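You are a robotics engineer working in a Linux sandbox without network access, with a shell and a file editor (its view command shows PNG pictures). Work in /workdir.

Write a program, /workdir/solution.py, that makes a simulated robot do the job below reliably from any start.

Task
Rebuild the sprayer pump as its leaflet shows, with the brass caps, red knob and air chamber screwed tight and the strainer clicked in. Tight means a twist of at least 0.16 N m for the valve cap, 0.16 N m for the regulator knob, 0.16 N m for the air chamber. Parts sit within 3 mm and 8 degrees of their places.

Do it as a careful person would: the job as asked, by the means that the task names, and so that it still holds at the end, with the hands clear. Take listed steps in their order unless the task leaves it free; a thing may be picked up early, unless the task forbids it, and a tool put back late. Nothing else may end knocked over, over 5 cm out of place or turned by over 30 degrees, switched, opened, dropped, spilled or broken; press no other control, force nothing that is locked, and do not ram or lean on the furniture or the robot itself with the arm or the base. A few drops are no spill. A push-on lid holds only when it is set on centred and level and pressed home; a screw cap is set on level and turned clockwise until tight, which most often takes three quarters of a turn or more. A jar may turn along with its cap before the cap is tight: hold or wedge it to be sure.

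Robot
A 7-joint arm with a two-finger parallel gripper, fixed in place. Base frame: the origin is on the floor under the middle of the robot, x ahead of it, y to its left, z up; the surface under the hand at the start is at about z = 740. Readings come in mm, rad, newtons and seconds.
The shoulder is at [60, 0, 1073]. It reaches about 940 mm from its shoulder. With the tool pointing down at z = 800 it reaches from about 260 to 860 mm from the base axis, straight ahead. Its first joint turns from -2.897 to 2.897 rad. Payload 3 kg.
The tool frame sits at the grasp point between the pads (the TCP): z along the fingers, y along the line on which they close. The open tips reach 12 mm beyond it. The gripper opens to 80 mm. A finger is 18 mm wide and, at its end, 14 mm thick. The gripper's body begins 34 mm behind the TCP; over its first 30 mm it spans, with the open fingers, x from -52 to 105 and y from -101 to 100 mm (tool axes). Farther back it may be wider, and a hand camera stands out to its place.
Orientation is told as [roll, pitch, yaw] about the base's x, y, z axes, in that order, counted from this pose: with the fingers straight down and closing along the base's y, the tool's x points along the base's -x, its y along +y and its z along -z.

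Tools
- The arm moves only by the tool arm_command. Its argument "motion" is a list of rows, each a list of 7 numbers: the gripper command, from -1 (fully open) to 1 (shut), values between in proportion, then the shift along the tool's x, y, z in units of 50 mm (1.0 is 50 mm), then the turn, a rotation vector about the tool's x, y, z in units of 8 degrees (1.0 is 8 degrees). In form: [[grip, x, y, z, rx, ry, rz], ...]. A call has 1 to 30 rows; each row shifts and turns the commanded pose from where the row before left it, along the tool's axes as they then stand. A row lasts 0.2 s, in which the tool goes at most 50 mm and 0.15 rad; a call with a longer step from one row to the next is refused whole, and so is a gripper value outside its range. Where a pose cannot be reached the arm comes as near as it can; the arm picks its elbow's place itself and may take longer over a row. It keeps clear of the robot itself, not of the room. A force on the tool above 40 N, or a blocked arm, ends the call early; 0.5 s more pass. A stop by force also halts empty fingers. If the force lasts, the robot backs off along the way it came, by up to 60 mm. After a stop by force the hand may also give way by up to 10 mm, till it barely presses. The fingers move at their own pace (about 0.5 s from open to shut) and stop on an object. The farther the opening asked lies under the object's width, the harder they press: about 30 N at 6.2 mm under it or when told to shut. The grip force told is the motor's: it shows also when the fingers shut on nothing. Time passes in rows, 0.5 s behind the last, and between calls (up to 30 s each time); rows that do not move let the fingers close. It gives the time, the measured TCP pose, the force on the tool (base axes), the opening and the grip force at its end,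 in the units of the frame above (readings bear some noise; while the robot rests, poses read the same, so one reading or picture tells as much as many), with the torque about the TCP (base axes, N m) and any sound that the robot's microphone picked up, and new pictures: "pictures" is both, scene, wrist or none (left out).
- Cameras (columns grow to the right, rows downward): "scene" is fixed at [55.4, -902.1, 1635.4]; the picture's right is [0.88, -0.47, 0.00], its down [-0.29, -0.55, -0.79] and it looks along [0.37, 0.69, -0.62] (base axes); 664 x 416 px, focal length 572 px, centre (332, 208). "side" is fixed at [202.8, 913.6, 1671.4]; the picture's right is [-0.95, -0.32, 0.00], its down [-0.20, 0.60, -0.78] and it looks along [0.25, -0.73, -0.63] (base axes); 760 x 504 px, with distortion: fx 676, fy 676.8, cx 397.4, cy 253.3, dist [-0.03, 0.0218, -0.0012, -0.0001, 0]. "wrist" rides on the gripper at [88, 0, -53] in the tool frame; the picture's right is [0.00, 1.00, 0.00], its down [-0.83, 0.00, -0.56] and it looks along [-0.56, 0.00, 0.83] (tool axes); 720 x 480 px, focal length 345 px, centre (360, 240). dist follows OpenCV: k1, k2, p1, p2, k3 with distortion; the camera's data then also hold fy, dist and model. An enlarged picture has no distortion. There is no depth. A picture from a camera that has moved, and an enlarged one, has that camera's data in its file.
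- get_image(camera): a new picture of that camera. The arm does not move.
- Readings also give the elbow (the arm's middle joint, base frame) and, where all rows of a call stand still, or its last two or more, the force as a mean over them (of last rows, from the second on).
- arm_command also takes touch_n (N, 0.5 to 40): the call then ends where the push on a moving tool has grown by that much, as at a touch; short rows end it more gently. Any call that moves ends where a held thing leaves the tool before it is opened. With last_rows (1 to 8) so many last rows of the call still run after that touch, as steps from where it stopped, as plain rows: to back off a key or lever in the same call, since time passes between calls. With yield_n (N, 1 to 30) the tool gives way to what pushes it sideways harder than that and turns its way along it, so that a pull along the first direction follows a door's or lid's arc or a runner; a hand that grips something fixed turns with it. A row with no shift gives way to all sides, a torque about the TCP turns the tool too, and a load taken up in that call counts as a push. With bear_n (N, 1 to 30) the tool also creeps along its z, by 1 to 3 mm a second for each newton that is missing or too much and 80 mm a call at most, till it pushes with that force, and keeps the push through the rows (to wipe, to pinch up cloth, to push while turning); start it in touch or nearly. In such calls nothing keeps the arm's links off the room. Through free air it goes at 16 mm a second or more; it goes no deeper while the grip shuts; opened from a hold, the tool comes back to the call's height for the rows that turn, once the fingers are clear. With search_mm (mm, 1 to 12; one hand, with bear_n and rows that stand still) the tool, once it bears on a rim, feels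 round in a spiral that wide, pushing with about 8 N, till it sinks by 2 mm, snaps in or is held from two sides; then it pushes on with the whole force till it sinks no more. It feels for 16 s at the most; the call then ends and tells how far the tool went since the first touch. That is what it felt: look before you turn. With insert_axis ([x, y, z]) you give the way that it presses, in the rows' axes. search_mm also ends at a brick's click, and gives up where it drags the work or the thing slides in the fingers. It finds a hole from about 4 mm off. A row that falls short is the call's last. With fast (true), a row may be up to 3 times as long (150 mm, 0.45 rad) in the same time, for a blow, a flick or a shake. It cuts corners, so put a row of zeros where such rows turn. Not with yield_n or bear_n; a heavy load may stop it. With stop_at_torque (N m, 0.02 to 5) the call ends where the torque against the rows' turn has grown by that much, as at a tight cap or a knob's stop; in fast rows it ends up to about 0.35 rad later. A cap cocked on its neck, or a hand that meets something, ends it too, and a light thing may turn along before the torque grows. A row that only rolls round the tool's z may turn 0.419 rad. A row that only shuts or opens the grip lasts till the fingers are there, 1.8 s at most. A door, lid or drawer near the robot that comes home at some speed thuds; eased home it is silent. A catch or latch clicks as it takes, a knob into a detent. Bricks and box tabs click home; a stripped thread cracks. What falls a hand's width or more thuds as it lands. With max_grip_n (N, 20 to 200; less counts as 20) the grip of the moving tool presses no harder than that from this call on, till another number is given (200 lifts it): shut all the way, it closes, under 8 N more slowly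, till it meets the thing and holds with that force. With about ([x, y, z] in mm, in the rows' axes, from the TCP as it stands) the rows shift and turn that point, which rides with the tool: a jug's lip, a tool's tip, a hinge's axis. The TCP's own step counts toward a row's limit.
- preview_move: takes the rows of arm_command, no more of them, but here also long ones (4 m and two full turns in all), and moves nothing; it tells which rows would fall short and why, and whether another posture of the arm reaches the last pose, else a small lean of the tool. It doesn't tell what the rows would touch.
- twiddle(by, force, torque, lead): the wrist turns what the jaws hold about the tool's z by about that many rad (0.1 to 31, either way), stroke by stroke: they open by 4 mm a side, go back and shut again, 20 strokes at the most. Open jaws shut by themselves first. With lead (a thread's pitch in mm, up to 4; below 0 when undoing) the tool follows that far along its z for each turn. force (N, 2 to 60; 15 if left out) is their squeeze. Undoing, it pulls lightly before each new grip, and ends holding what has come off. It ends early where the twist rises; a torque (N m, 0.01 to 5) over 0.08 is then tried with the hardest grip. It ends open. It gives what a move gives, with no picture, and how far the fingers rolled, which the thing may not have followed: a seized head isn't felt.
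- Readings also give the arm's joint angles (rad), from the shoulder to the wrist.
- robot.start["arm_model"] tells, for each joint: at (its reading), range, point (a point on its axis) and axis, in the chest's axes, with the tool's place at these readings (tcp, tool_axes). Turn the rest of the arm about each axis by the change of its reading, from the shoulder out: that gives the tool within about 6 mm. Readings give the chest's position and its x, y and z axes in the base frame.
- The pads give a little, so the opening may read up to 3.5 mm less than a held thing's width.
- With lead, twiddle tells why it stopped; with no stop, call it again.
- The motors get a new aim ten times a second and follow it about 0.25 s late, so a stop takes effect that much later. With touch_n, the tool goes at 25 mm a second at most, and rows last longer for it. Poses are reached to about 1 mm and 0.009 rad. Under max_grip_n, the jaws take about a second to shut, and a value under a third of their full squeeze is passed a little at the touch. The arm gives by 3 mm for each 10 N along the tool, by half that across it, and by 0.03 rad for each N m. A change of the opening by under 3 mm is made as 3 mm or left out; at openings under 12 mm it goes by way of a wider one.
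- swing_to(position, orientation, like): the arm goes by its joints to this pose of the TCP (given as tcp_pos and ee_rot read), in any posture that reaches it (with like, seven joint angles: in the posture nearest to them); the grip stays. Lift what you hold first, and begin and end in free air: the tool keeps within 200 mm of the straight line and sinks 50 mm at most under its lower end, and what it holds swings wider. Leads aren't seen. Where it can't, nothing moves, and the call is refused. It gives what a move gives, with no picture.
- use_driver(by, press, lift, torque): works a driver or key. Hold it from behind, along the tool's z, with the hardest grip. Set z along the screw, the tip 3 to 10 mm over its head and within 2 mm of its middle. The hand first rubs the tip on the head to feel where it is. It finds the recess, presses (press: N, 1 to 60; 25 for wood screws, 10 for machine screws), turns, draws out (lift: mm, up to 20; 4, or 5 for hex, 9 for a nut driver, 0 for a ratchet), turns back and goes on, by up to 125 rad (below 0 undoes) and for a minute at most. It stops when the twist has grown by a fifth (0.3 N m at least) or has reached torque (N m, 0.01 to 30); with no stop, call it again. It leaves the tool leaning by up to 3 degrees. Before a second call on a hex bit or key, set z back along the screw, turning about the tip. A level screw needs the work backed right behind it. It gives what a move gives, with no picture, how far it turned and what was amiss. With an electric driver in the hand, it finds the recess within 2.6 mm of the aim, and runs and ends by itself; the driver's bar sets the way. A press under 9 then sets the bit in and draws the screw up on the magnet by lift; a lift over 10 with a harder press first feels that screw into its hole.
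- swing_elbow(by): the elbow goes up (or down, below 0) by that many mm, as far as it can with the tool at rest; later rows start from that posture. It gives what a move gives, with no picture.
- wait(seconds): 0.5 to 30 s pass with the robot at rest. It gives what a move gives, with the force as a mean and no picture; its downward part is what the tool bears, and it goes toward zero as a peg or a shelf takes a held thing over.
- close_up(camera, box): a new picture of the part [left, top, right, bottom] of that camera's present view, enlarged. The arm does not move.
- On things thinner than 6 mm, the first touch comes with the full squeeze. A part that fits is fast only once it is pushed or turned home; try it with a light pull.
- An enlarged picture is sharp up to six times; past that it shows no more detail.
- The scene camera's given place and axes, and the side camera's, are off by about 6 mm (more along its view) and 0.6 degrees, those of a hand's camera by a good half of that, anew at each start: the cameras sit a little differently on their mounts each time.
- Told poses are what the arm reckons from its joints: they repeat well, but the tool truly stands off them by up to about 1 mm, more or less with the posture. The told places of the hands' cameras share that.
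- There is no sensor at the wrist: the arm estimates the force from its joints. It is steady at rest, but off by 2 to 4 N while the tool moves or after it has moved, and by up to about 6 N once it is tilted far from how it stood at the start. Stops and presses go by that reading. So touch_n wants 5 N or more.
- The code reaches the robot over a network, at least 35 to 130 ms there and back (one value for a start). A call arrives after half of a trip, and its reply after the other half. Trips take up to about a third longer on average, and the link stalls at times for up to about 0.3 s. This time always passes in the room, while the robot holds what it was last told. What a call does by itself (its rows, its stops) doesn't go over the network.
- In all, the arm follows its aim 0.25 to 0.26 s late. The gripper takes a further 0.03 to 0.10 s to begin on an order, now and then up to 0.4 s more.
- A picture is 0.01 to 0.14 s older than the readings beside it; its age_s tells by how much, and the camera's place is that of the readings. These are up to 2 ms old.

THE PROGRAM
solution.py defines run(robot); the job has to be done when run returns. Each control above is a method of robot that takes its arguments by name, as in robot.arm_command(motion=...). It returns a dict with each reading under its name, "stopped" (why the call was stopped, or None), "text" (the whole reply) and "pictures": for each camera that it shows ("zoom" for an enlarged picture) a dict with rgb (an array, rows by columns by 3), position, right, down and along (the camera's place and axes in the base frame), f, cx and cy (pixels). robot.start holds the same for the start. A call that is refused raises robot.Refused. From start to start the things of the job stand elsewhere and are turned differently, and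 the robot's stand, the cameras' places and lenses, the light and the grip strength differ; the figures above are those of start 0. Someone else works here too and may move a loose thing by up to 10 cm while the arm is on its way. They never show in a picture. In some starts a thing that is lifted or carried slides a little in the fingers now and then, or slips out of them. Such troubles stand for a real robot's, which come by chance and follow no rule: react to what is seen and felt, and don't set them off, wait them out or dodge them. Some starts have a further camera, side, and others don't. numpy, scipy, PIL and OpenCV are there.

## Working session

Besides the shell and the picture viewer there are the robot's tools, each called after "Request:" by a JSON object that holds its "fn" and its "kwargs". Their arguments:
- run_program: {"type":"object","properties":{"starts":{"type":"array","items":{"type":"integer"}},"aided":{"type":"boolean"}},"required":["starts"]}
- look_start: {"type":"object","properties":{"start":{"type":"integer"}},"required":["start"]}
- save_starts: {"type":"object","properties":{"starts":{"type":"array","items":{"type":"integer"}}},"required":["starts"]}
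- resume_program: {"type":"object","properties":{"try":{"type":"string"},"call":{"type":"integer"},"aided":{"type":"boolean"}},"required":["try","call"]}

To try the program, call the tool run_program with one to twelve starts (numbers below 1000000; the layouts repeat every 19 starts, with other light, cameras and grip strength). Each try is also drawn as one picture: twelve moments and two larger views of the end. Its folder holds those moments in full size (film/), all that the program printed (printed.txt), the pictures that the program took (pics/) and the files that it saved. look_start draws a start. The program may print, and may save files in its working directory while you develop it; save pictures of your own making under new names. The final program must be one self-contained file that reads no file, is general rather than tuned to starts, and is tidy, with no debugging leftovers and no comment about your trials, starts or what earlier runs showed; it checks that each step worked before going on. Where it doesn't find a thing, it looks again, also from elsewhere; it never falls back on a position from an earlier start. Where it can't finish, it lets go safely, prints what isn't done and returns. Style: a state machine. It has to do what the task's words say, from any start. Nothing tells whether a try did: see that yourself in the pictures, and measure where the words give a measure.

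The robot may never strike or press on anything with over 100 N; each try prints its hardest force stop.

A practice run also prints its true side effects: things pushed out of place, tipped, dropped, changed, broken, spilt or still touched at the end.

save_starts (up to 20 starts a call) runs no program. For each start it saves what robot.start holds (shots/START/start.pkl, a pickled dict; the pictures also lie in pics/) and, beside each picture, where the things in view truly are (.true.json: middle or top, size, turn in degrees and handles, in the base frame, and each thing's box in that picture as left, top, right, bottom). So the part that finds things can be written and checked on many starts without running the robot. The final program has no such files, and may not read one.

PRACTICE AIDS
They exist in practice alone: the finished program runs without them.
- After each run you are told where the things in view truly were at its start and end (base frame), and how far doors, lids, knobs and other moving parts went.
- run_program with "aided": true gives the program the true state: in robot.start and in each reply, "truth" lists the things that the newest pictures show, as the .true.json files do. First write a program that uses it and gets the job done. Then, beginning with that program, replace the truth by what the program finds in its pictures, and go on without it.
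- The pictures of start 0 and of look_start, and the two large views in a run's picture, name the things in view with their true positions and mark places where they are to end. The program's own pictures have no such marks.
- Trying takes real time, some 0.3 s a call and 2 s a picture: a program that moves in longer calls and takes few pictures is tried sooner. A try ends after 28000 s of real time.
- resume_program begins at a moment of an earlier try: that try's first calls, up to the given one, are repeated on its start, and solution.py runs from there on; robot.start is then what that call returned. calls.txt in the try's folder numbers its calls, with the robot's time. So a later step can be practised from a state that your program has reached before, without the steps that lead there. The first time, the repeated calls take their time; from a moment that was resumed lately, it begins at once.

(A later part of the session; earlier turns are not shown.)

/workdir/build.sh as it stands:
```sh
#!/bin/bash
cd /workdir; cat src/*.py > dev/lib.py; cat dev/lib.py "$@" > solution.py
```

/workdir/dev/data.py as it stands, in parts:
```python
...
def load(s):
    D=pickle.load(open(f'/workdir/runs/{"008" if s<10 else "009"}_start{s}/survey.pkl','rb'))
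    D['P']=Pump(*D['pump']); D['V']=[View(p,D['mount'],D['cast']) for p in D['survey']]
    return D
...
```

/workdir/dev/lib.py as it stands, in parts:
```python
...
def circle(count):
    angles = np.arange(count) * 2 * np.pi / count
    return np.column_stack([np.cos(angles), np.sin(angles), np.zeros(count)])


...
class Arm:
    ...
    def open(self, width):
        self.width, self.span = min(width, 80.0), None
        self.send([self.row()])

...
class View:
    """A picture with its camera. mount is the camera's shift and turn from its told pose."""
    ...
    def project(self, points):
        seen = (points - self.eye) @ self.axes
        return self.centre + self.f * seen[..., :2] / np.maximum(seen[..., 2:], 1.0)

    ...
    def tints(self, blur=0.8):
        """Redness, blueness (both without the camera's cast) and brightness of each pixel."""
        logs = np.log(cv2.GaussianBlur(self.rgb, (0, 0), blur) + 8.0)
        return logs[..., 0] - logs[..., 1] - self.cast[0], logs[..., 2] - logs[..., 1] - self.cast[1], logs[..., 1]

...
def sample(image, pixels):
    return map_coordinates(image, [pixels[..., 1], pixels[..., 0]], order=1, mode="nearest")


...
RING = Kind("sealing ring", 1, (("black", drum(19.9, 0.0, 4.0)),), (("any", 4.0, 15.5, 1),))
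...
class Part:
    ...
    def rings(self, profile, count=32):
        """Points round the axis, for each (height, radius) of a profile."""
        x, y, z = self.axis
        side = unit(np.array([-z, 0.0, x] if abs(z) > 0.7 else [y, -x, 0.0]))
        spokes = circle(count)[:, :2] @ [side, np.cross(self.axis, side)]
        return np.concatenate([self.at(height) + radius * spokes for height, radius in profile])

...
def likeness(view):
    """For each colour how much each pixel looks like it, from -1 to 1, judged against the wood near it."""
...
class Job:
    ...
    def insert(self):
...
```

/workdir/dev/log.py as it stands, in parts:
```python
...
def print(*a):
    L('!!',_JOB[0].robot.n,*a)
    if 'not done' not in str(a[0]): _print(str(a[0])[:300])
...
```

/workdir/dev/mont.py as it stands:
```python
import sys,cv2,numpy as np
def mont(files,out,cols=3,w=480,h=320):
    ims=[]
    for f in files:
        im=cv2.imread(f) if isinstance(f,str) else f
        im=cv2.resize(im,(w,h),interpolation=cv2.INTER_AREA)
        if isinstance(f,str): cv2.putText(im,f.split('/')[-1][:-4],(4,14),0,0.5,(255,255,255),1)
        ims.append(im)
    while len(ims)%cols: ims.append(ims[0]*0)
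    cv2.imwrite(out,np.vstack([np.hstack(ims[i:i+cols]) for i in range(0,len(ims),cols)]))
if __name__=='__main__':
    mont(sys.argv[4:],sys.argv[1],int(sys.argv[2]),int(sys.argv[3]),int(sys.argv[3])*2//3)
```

```bash
cd /workdir; cat dev/log.py; cat /tmp/x1.py; cat dev/recs.py; cat dev/ed.py; ls runs
```

```text
# ---- dev hooks
import pickle, traceback, zlib
_LOG=open('log.txt','w'); _TR=open('trace.txt','w'); _REC=[]
def L(*a): _LOG.write(' '.join(str(x) for x in a).replace(', ',',')+'\n'); _LOG.flush()
_print=print
def print(*a):
    L('!!',_JOB[0].robot.n,*a)
    if 'not done' not in str(a[0]): _print(str(a[0])[:300])
def R(x,n=1): return np.round(np.asarray(x,float),n).tolist()
KNOWN=('text','pictures','truth','stopped','joint angles','joints allow a turn about the tool\'s z of','elbow','chest position','chest axes','time_s','tcp_pos','ee_rot','wrist_force','ft_torque','opening','gripper_force','mean force','stops so far')
class Spy:
    def __init__(s,r): s.r=r; s.start=r.start; s.Refused=r.Refused; s.n=0; s.truth=[]
    def __getattr__(s,name):
        def call(**k):
            rep=getattr(s.r,name)(**k); s.n+=1
            if rep.get('pictures'): s.truth=rep.get('truth') or []
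            if 'tcp_pos' in rep:
                _TR.write(f"{s.n} {rep['time_s']} {name} {[a for a in k if a!='motion']} {rep['tcp_pos']} {rep['ee_rot']} o{rep['opening']} g{rep['gripper_force']} F{rep['wrist_force']} T{rep['ft_torque']} j{R(rep['joint angles'],2)}\n".replace(', ',',')); _TR.flush()
                ex={a:b for a,b in rep.items() if a not in KNOWN and not a.startswith('stopped in')}
                st=rep.get('stopped'); st=None if st and 'as much as was asked' in st else st
                if st or ex: L(f'  #{s.n} {name}',str(st)[:110],str(ex)[:260])
            return rep
        return call
def _near(job,kind,c):
    T=[t for t in job.robot.truth if t['name']==kind.name]
    t=min(T,key=lambda t:np.linalg.norm(np.array(t['centre'])-c)) if T else None
    return t if t and np.linalg.norm(np.array(t['centre'])-c)<40 else None
def _keep(self,what,p,v,t=None,**more):
    arm=self.arm; _REC.append(dict(what=what,n=self.robot.n,kind=p.kind.name,pic=v.picture,mount=self.mount,cast=self.cast,pos=arm.pos,axes=arm.axes,opening=arm.opening,centre=p.centre,axis=p.axis,truth=t,**more))
def _note(self,what,sight=None):
    arm=self.arm; s=f'{what} z{arm.pos[2]:.1f} o{arm.opening} F{R(arm.force,0)}'
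    if what=='pre':
        p=self.part; q,ag=fit_resting(p,[sight]); t=_near(self,q.kind,q.centre)
        s=f'pre {self.grasp.purpose.name} at{R(p.centre,0)} m{p.match:.2f} y{self.grasp.pose[3]-bearing(arm.pos):.1f} p{self.grasp.pose[4]:.1f} fit{R((q.centre-p.centre)[:2])} {ag:.2f} sh{sight.shown_share(p):.2f} co{sight.colour_share(p):.2f} truth{t and R(np.array(t["centre"])-p.centre)}'
        _keep(self,what,p,sight.view,t)
    if what in ('over','down'):
        p=self.carried(); S=self.sight_of(p,8.0); t=_near(self,p.kind,p.centre)
        q,ag=fit_outline(p,[S],arm.axes.T[[0,2]],spread=1.0)
        s=f'{what} o{arm.opening} fit{R(((q.centre-p.centre)@arm.axes)[[0,2]])} {ag:.2f} sh{S.shown_share(p):.2f} co{S.colour_share(p):.2f} truth{t and (R((np.array(t["centre"])-p.centre)@arm.axes),t["tilt"])}'
        _keep(self,what,p,S.view,t)
    if what.startswith('check'):
        p=self.fitted_part(); t=_near(self,p.kind,p.centre); s=f'{what} truth{t and (R(np.array(t["centre"])-p.centre),t["tilt"])}'
        _keep(self,'check',p,self.check_view,t)
    if what not in ('tight',): L(f'{arm.reply["time_s"]:.0f}s #{self.robot.n}',(self.part.kind.name.split()[-1] if self.part else ''),s)
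Job.note=_note
_JOB=[None]
def setup(job): pass
def run(robot):
    job=_JOB[0]=Job(Spy(robot)); job.seed=zlib.crc32(np.asarray(robot.start['pictures']['wrist']['rgb']).tobytes()); setup(job)
    try: job.run()
    except Exception: L(traceback.format_exc()); _print(traceback.format_exc()[-400:])
    L('END',len(job.todo))
    pickle.dump(dict(rec=_REC,pump=job.bench and (job.bench.pump.origin,job.bench.pump.heading),leaflet=job.bench and (job.bench.leaflet.foot,job.bench.leaflet.turn)),open('rec.pkl','wb'))

def setup(job):
    global RING_GRIP
    rng=np.random.default_rng(job.seed); RING_GRIP=float(rng.choice([39.2,38.6,38.0])); L('ringgrip',RING_GRIP)
    job.todo=[(SEAT,'valve 1'),(SEAT,'regulator'),(BALL,'valve 1'),(BALL,'regulator'),(CAGE,'valve 1'),(CAP,'valve 1')]+STEPS[14:]
    def spoil(pose):
        if job.todo[0][0] in (RING,BALL): return pose
        d=rng.choice([-3.,3.]); L('spoil',d); return pose+(*(tool_axes(pose[3])[:,0]*d),0,0)
    job.spoil=spoil
    def note(what,sight=None):
        _note(job,what,sight); arm=job.arm
        if what=='tight':
            span=job.grasp.span; arm.width=0.; arm.send([arm.row()]*3); T0=arm.reply['ft_torque'][2]; y0=arm.reply['ee_rot'][2]; out=[]
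            for i in range(9):
                arm.send([arm.row(turn=(0,0,0.012)),arm.row(),arm.row()]); out.append((round(arm.reply['ee_rot'][2]-y0,3),round(arm.reply['ft_torque'][2]-T0,2)))
                if abs(out[-1][1])>0.55: break
            L('curve',arm.opening,arm.reply['gripper_force'],T0,out); arm.take_stock(); arm.opening=span+8
    job.note=note
import sys,pickle,cv2,numpy as np; sys.path.insert(0,'/workdir/dev')
from mont import mont
# recs.py out expr runs...
ims=[]
for d in sys.argv[3:]:
    for r in pickle.load(open(f'/workdir/runs/{d}/rec.pkl','rb'))['rec']:
        k=r['kind'].split()[-1]; w=r['what']
        if eval(sys.argv[2]):
            im=cv2.resize(np.ascontiguousarray(r['pic']['rgb'][...,::-1]),(330,220),interpolation=cv2.INTER_AREA); cv2.putText(im,f"{d[-3:]} {r['n']} {w} {k}",(4,14),0,0.5,(255,255,255),1); ims.append(im)
mont(ims,sys.argv[1],4,330,220)
def sub(f,a,b):
    f='/workdir/'+f; s=open(f).read(); assert s.count(a)==1,(f,a,s.count(a)); open(f,'w').write(s.replace(a,b))
002_start0
003_start0
004_start0
005_start0
006_start0
007_start0
008_start0
008_start1
008_start2
008_start3
008_start4
008_start5
008_start6
008_start7
008_start8
008_start9
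009_start10
009_start11
009_start12
009_start13
009_start14
009_start15
009_start16
009_start17
009_start18
010_start0
010_start1
011_start0
012_start0
013_start0
013_start1
014_start0
015_start1
015_start2
015_start6
```

View /workdir/start0/pics/000_wrist.png

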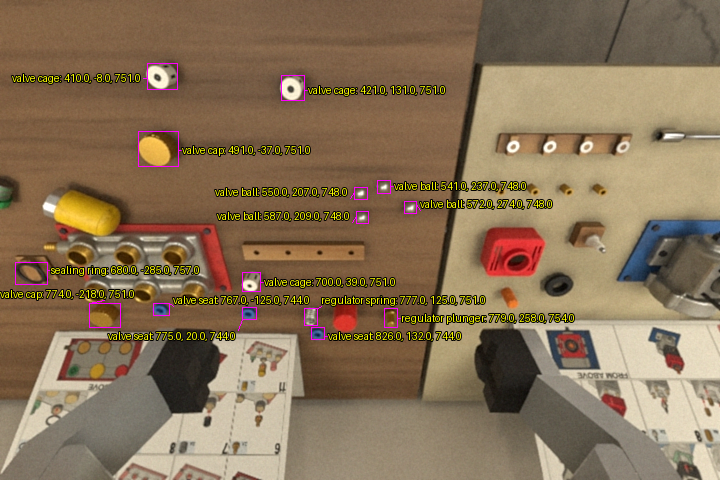

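```bash
cd /workdir; cut -c1-190 runs/015_start1/log.txt | grep -v "pre " | head -90
```

```text
ringgrip 39.2
72s #45 seat over o20.8 fit[-0.2,0.0] 1.00 sh0.92 co1.00 truth([0.9,-0.6,-0.7],0)
spoil -3.0
80s #52 seat in stuck False high 2.9 z802.4 o20.8 F[-3.0,0.0,6.0]
86s #57 seat check [1.0,1.0,1.0] truth([-0.4,-0.4,-0.2],0)
107s #75 seat over o21.1 fit[-0.0,-0.1] 1.00 sh0.79 co1.00 truth([0.5,-0.1,-0.1],0)
spoil -3.0
115s #82 seat in stuck False high 2.7 z810.2 o21.1 F[-2.0,1.0,7.0]
121s #87 seat check [0.47,0.31,0.0] truth([-0.4,-0.4,6.8],93)
137s #101 ball over o14.8 fit[0.0,0.0] 0.00 sh0.00 co0.70 truth([-0.2,-0.2,-0.1],0)
142s #105 ball in stuck False high -0.0 z799.5 o14.8 F[-0.0,0.0,1.0]
147s #110 ball check [1.0,1.0] truth([-0.4,-0.4,0.2],12)
168s #128 ball over o14.8 fit[-0.1,-0.1] 0.15 sh0.65 co0.93 truth([-0.1,-0.4,-0.3],0)
176s #135 ball in stuck False high 0.1 z807.6 o14.8 F[1.0,0.0,1.0]
181s #140 ball check [1.0,1.0] truth([-2.4,2.6,15.2],27)
204s #157 cage over o21.1 fit[0.0,-0.3] 0.95 sh0.17 co1.00 truth([0.7,0.4,-0.5],0)
spoil -3.0
213s #164 cage in stuck True high 14.1 z813.6 o21.1 F[0.0,-1.0,1.0]
  #165 arm_command stopped in row 3: the force on the tool passed its limit at 40 N (the readings are from after the stop); the c {'the tool went since the first touch': [-3.8,-1.4,-14.2],'s
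229s #165 cage felt high -0.4 off [-2.8 -1.2] z799.1 o20.8 F[-0.0,-1.0,8.0]
  #166 arm_command None {'stops so far': '1,the hardest at 40 N'}
  #167 arm_command None {'stops so far': '1,the hardest at 40 N'}
  #168 arm_command None {'stops so far': '1,the hardest at 40 N'}
  #169 arm_command None {'stops so far': '1,the hardest at 40 N'}
235s #169 cage touch True 0.5 z805.5 o0.0 F[-0.0,-0.0,-0.0]
  #170 arm_command None {'stops so far': '1,the hardest at 40 N'}
  #171 swing_to None {'stops so far': '1,the hardest at 40 N'}
  #172 arm_command None {'stops so far': '1,the hardest at 40 N'}
  #173 arm_command None {'stops so far': '1,the hardest at 40 N'}
  #176 arm_command None {'stops so far': '1,the hardest at 40 N'}
  #177 arm_command None {'stops so far': '1,the hardest at 40 N'}
  #179 arm_command None {'stops so far': '1,the hardest at 40 N'}
  #180 arm_command None {'stops so far': '1,the hardest at 40 N'}
  #181 arm_command None {'stops so far': '1,the hardest at 40 N'}
  #182 arm_command None {'stops so far': '1,the hardest at 40 N'}
  #183 arm_command None {'stops so far': '1,the hardest at 40 N'}
  #184 arm_command None {'stops so far': '1,the hardest at 40 N'}
254s #185 cap over o36.4 fit[-0.1,-0.3] 0.30 sh0.15 co1.00 truth([0.1,-0.1,-0.8],1)
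spoil 3.0
  #186 arm_command None {'stops so far': '1,the hardest at 40 N'}
  #187 arm_command None {'stops so far': '1,the hardest at 40 N'}
  #188 arm_command None {'stops so far': '1,the hardest at 40 N'}
  #189 arm_command None {'stops so far': '1,the hardest at 40 N'}
  #190 arm_command None {'stops so far': '1,the hardest at 40 N'}
  #191 arm_command None {'stops so far': '1,the hardest at 40 N'}
  #192 arm_command None {'stops so far': '1,the hardest at 40 N'}
264s #192 cap in stuck False high 0.0 z798.2 o36.4 F[0.0,-1.0,2.0]
  #193 twiddle None {'stops so far': '1,the hardest at 40 N','fingers rolled': 17.977,'strokes': 7}
327s #193 cap twiddle z793.9 o55.4 F[-1.0,0.0,-2.0]
  #194 twiddle the twist at the wrist rose to the torque asked for {'stops so far': '1,the hardest at 40 N','fingers rolled': 0.541,'strokes': 2}
348s #194 cap twiddle z794.3 o55.1 F[-1.0,-0.0,-2.0]
  #195 arm_command None {'stops so far': '1,the hardest at 40 N'}
  #196 arm_command None {'stops so far': '1,the hardest at 40 N'}
  #197 arm_command None {'stops so far': '1,the hardest at 40 N'}
  #198 arm_command None {'stops so far': '1,the hardest at 40 N'}
  #199 arm_command None {'stops so far': '1,the hardest at 40 N'}
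  #200 arm_command None {'stops so far': '1,the hardest at 40 N'}
  #201 arm_command None {'stops so far': '1,the hardest at 40 N'}
curve 36.1 23.7 -0.01 [(-0.001,0.23),(-0.015,0.24),(-0.024,0.26),(-0.04,0.28),(-0.05,0.31),(-0.054,0.64)]
  #202 arm_command None {'stops so far': '1,the hardest at 40 N'}
  #203 arm_command None {'stops so far': '1,the hardest at 40 N'}
  #204 swing_to None {'stops so far': '1,the hardest at 40 N'}
  #205 arm_command None {'stops so far': '1,the hardest at 40 N'}
  #206 arm_command None {'stops so far': '1,the hardest at 40 N'}
365s #206 cap touch True 1.2 z809.7 o0.0 F[-0.0,1.0,2.0]
  #207 arm_command None {'stops so far': '1,the hardest at 40 N'}
  #208 swing_to None {'stops so far': '1,the hardest at 40 N'}
  #209 arm_command None {'stops so far': '1,the hardest at 40 N'}
  #210 arm_command None {'stops so far': '1,the hardest at 40 N'}
  #213 arm_command None {'stops so far': '1,the hardest at 40 N'}
  #214 arm_command None {'stops so far': '1,the hardest at 40 N'}
  #216 arm_command None {'stops so far': '1,the hardest at 40 N'}
  #217 arm_command None {'stops so far': '1,the hardest at 40 N'}
  #218 arm_command None {'stops so far': '1,the hardest at 40 N'}
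  #219 arm_command None {'stops so far': '1,the hardest at 40 N'}
  #220 arm_command None {'stops so far': '1,the hardest at 40 N'}
  #221 arm_command None {'stops so far': '1,the hardest at 40 N'}
  #222 arm_command None {'stops so far': '1,the hardest at 40 N'}
  #223 arm_command None {'stops so far': '1,the hardest at 40 N'}
  #224 arm_command None {'stops so far': '1,the hardest at 40 N'}
  #225 arm_command None {'stops so far': '1,the hardest at 40 N'}
390s #226 plunger over o11.2 fit[0.0,-0.0] 0.35 sh0.47 co0.92 truth([1.1,0.2,-0.1],0)
spoil -3.0
  #227 arm_command None {'stops so far': '1,the hardest at 40 N'}
392s #227 plunger in stuck True high 15.5 z824.4 o11.2 F[0.0,0.0,1.0]
  #228 arm_command None {'the tool went since the first touch': [-4.4,2.1,-0.2],'stops so far': '1,the hardest at 40 N'}
409s #228 plunger felt high 15.2 off [-6.2  1. ] z824.1 o11.2 F[0.0,-0.0,7.0]
  #229 arm_command None {'stops so far': '1,the hardest at 40 N'}
  #230 arm_command None {'stops so far': '1,the hardest at 40 N'}
  #231 arm_command None {'stops so far': '1,the hardest at 40 N'}
```

```bash
cd /workdir; grep -h "curve" runs/015_*/log.txt | cut -c1-200; grep -h -E "ringgrip|ring over|ring check|not in the fingers" runs/015_*/log.txt | cut -c1-150; grep -h "touch " runs/015_*/log.txt | grep -v "#.* arm_command" | cut -c1-80; grep -h -A12 "ring pre" runs/015_start2/log.txt | grep -v "stops so far" | head -20 | cut -c1-160
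```

```text
curve 36.1 23.7 -0.01 [(-0.001,0.23),(-0.015,0.24),(-0.024,0.26),(-0.04,0.28),(-0.05,0.31),(-0.054,0.64)]
curve 0.0 18.6 0.08 [(-0.015,-0.06),(-0.024,-0.07),(-0.038,-0.09),(-0.052,-0.15),(-0.061,-0.13),(-0.075,-0.08),(-0.084,-0.04),(-0.099,-0.11),(-0.107,-0.16)]
curve 43.9 23.8 0.16 [(-0.002,0.25),(-0.011,0.24),(-0.025,0.2),(-0.04,0.2),(-0.049,0.16),(-0.063,0.22),(-0.065,0.41),(-0.071,0.73)]
curve 35.8 29.8 -0.01 [(-0.001,0.27),(-0.01,0.27),(-0.026,0.31),(-0.034,0.32),(-0.053,0.28),(-0.062,0.29),(-0.071,0.31),(-0.089,0.21),(-0.097,0.23)]
curve 0.0 23.5 0.2 [(-0.009,-0.03),(-0.023,-0.05),(-0.031,-0.06),(-0.047,-0.07),(-0.056,-0.07),(-0.073,-0.07),(-0.082,-0.08),(-0.096,-0.12),(-0.105,-0.11)]
curve 44.2 29.7 -0.01 [(0.0,0.26),(-0.014,0.33),(-0.03,0.37),(-0.039,0.39),(-0.053,0.43),(-0.063,0.43),(-0.079,0.41),(-0.088,0.41),(-0.101,0.38)]
curve 35.8 26.8 -0.05 [(-0.009,0.04),(-0.018,0.03),(-0.033,-0.07),(-0.042,0.01),(-0.06,0.01),(-0.068,0.0),(-0.076,-0.09),(-0.091,-0.14),(-0.107,-0.08)]
curve 37.4 26.8 -0.01 [(-0.002,0.2),(-0.01,0.31),(-0.028,0.34),(-0.038,0.42),(-0.047,0.37),(-0.063,0.32),(-0.071,0.39),(-0.087,0.35),(-0.096,0.29)]
curve 43.2 26.8 -0.03 [(-0.001,0.26),(-0.017,0.33),(-0.026,0.34),(-0.041,0.36),(-0.05,0.42),(-0.066,0.45),(-0.075,0.4),(-0.09,0.44),(-0.101,0.39)]
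ringgrip 39.2
440s #249 spring over o20.0 fit[-0.9,-0.8] 0.90 sh0.50 co0.85 truth([0.0,-0.2,-0.6],0)
651s #378 ring over o39.8 fit[-0.1,-0.3] 1.00 sh0.46 co0.79 truth([1.1,-0.2,-0.7],0)
663s #388 ring check [0.62,1.0] truth([-0.4,-0.4,-0.5],0)
ringgrip 38.0
525s #250 spring over o19.8 fit[0.3,0.9] 0.64 sh0.85 co0.79 truth([-0.3,0.2,0.4],0)
719s #377 ring over o37.8 fit[0.1,0.1] 0.00 sh0.44 co0.15 truthNone
!! 378 insert: the ring is not in the fingers
754s #404 ring over o37.8 fit[0.1,0.1] 0.03 sh0.46 co0.21 truthNone
!! 405 insert: the ring is not in the fingers
791s #434 ring over o38.1 fit[-0.3,-0.3] 1.00 sh0.46 co0.88 truth([-0.3,-0.1,-0.0],0)
806s #447 ring check [0.59,1.0] truth([0.2,0.2,-1.7],0)
ringgrip 39.2
577s #292 spring over o19.9 fit[-0.6,-0.5] 0.15 sh0.38 co0.83 truth([0.9,1.5,-1.5],1)
869s #419 ring over o40.1 fit[0.0,0.0] 0.00 sh0.46 co0.08 truthNone
!! 420 insert: the ring is not in the fingers
968s #483 ring over o39.6 fit[-0.3,-0.2] 0.90 sh0.35 co0.83 truth([-0.7,0.8,-0.9],0)
982s #496 ring check [0.53,1.0] truth([-0.3,1.2,-0.6],0)
235s #169 cage touch True 0.5 z805.5 o0.0 F[-0.0,-0.0,-0.0]
365s #206 cap touch True 1.2 z809.7 o0.0 F[-0.0,1.0,2.0]
417s #232 plunger touch False -4.8 z819.5 o0.0 F[0.0,-1.0,1.0]
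454s #258 spring touch True 2.1 z829.9 o0.0 F[0.0,-1.0,1.0]
542s #300 knob touch True 7.0 z840.5 o0.0 F[0.0,-0.0,3.0]
629s #360 strainer touch True 2.5 z830.6 o0.0 F[1.0,0.0,0.0]
840s #449 chamber touch True 1.6 z866.2 o0.0 F[-0.0,-1.0,2.0]
293s #160 cage touch True 11.9 z818.1 o0.0 F[0.0,-3.0,0.0]
440s #206 cap touch True 0.0 z809.7 o0.0 F[3.0,-2.0,0.0]
486s #228 plunger touch False -4.4 z821.1 o0.0 F[2.0,-1.0,1.0]
541s #261 spring touch True 0.7 z829.7 o0.0 F[2.0,-2.0,2.0]
617s #302 knob touch True 6.3 z841.0 o0.0 F[3.0,-2.0,-1.0]
699s #360 strainer touch True 1.2 z830.5 o0.0 F[2.0,-2.0,1.0]
979s #510 chamber touch True 0.3 z866.0 o0.0 F[2.0,-3.0,-1.0]
295s #199 cage touch True 13.7 z818.8 o0.0 F[-1.0,0.0,3.0]
482s #241 cap touch True 14.2 z822.8 o0.0 F[1.0,1.0,2.0]
541s #270 plunger touch True 1.8 z826.2 o0.0 F[-1.0,0.0,3.0]
593s #303 spring touch True 0.6 z828.5 o0.0 F[0.0,1.0,3.0]
768s #345 knob touch True 1.0 z834.6 o0.0 F[-1.0,0.0,1.0]
849s #402 strainer touch True 2.6 z830.8 o0.0 F[-1.0,-0.0,3.0]
1187s #576 chamber touch True 1.4 z866.1 o0.0 F[1.0,0.0,1.0]
511s #239 spring pre FIT at[729.0,342.0,752.0] m0.75 y0.8 p0.0 fit[0.7,1.1] 0.51 sh1.00 co0.88 truth[0.5,0.2,-0.7]
525s #250 spring over o19.8 fit[0.3,0.9] 0.64 sh0.85 co0.79 truth([-0.3,0.2,0.4],0)
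spoil 3.0
--
710s #369 ring pre FIT at[680.0,-235.0,758.0] m0.87 y0.8 p0.0 fit[0.2,0.3] 1.00 sh1.00 co0.79 truth[0.3,0.2,-0.7]
719s #377 ring over o37.8 fit[0.1,0.1] 0.00 sh0.44 co0.15 truthNone
!! 378 insert: the ring is not in the fingers
--
744s #396 ring pre FIT at[680.0,-235.0,758.0] m0.88 y0.8 p0.0 fit[0.1,-0.2] 1.00 sh1.00 co0.77 truth[0.5,0.1,-0.7]
754s #404 ring over o37.8 fit[0.1,0.1] 0.03 sh0.46 co0.21 truthNone
!! 405 insert: the ring is not in the fingers
--
778s #423 ring pre FIT at[679.0,-235.0,758.0] m0.88 y0.8 p0.0 fit[-0.1,0.1] 1.00 sh1.00 co0.73 truth[0.7,-0.1,-0.7]
791s #434 ring over o38.1 fit[-0.3,-0.3] 1.00 sh0.46 co0.88 truth([-0.3,-0.1,-0.0],0)
```

```bash
cd /workdir; ./build.sh; cat > /tmp/r1.py <<'E'
import sys,pickle; sys.path.insert(0,'/workdir/dev')
from lib import *
ims=[]
for d in ('015_start1','015_start2','015_start6'):
    for r in pickle.load(open(f'/workdir/runs/{d}/rec.pkl','rb'))['rec']:
        if r['what']=='check' and 'ring' in r['kind']:
            v=View(r['pic'],r['mount'],r['cast']); p=Part(RING,r['centre'],r['axis']); like=likeness(v); red,blue,light=v.tints()
            im=np.ascontiguousarray(r['pic']['rgb'][...,::-1]).copy()
            for h,rad in ((4,16.5),(4,17.7),(3,19),(11,13),(0,22),(0,24)):
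                px=v.project(p.rings([(h,rad)]))
                print(d,h,rad,'black %.2f steel %.2f'%(np.mean(sample(like['black'],px)>0),np.mean(sample(like['steel'],px)>0)),np.percentile(sample(light,px)-np.median(light),[10,50,90]).round(2))
                if rad in(17.7,13):
                    for q in px: cv2.circle(im,tuple(int(x) for x in q),2,(0,255,0),-1)
            ims.append(cv2.resize(im,(540,360)))
cv2.imwrite('/tmp/a.png',np.hstack(ims))
E
python3 /tmp/r1.py
```

```text
015_start1 4 16.5 black 0.72 steel 1.00 [-1.07 -0.48 -0.27]
015_start1 4 17.7 black 0.62 steel 1.00 [-0.44 -0.37 -0.27]
015_start1 3 19 black 1.00 steel 1.00 [-0.93 -0.55 -0.34]
015_start1 11 13 black 0.00 steel 0.00 [0.59 0.79 0.94]
015_start1 0 22 black 0.00 steel 0.78 [-0.32  0.18  0.78]
015_start1 0 24 black 0.00 steel 0.78 [-0.37  0.24  0.84]
015_start2 4 16.5 black 0.66 steel 1.00 [-0.57 -0.44 -0.23]
015_start2 4 17.7 black 0.59 steel 1.00 [-0.42 -0.32 -0.23]
015_start2 3 19 black 1.00 steel 1.00 [-0.83 -0.67 -0.59]
015_start2 11 13 black 0.00 steel 0.00 [0.7  0.86 1.05]
015_start2 0 22 black 0.00 steel 0.78 [-0.27  0.2   0.86]
015_start2 0 24 black 0.00 steel 0.78 [-0.37  0.22  0.89]
015_start6 4 16.5 black 0.75 steel 1.00 [-1.46 -0.38 -0.25]
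015_start6 4 17.7 black 0.53 steel 1.00 [-0.45 -0.34 -0.26]
015_start6 3 19 black 0.59 steel 0.97 [-0.91 -0.38 -0.24]
015_start6 11 13 black 0.00 steel 0.00 [0.35 0.67 0.9 ]
015_start6 0 22 black 0.00 steel 0.78 [-0.32  0.06  0.82]
015_start6 0 24 black 0.00 steel 0.78 [-0.32  0.15  0.88]
```

View /tmp/a.png

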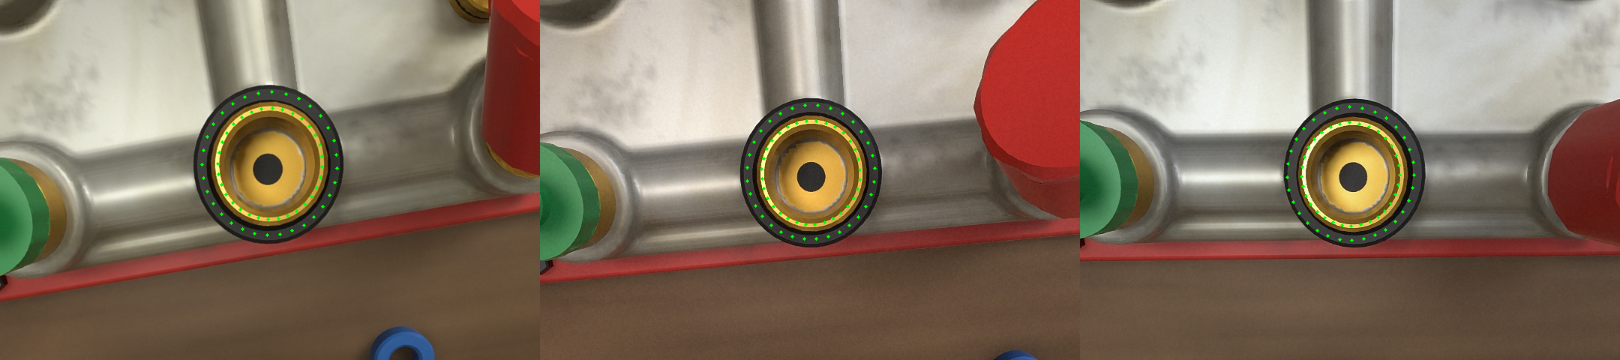

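```bash
cd /workdir; cat > /tmp/r1.py <<'E'
import sys,pickle; sys.path.insert(0,'/workdir/dev')
from lib import *
for d in ('015_start1','015_start2','015_start6'):
    for r in pickle.load(open(f'/workdir/runs/{d}/rec.pkl','rb'))['rec']:
        if r['what']=='check' and r['kind'].split()[-1] in ('ring','seat'):
            v=View(r['pic'],r['mount'],r['cast']); c=r['centre'].copy(); c[2]=778; p=Part(RING,c,r['axis']); like=likeness(v); red,blue,light=v.tints()
            px=v.project(p.rings([(3.5,18.0)])); rim=v.project(p.rings([(11,13)]))
            print(d,r['kind'],[round(float(np.mean(sample(like['black'],px)>t)),2) for t in (0,-.3,-.6,-.9)],np.percentile(sample(light,px)-np.median(sample(light,rim)),[10,50,90]).round(2))
E
python3 /tmp/r1.py
```

```text
015_start1 valve seat [0.0, 0.0, 0.0, 0.06] [-0.76 -0.64  0.04]
015_start1 valve seat [0.0, 0.0, 0.0, 0.0] [-0.33  0.02  0.55]
015_start1 sealing ring [0.62, 0.66, 0.78, 1.0] [-1.23 -1.15 -1.06]
015_start2 valve seat [0.0, 0.0, 0.03, 0.12] [-0.78 -0.68 -0.4 ]
015_start2 valve seat [0.0, 0.0, 0.0, 0.03] [0.14 0.24 0.72]
015_start2 sealing ring [0.59, 0.69, 0.78, 0.84] [-1.26 -1.17 -1.09]
015_start6 valve seat [0.0, 0.0, 0.06, 0.12] [-0.66 -0.53 -0.33]
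015_start6 valve seat [0.0, 0.06, 0.09, 0.16] [-0.03  0.08  0.5 ]
015_start6 sealing ring [0.59, 0.66, 0.69, 0.75] [-1.51 -1.03 -0.93]
```

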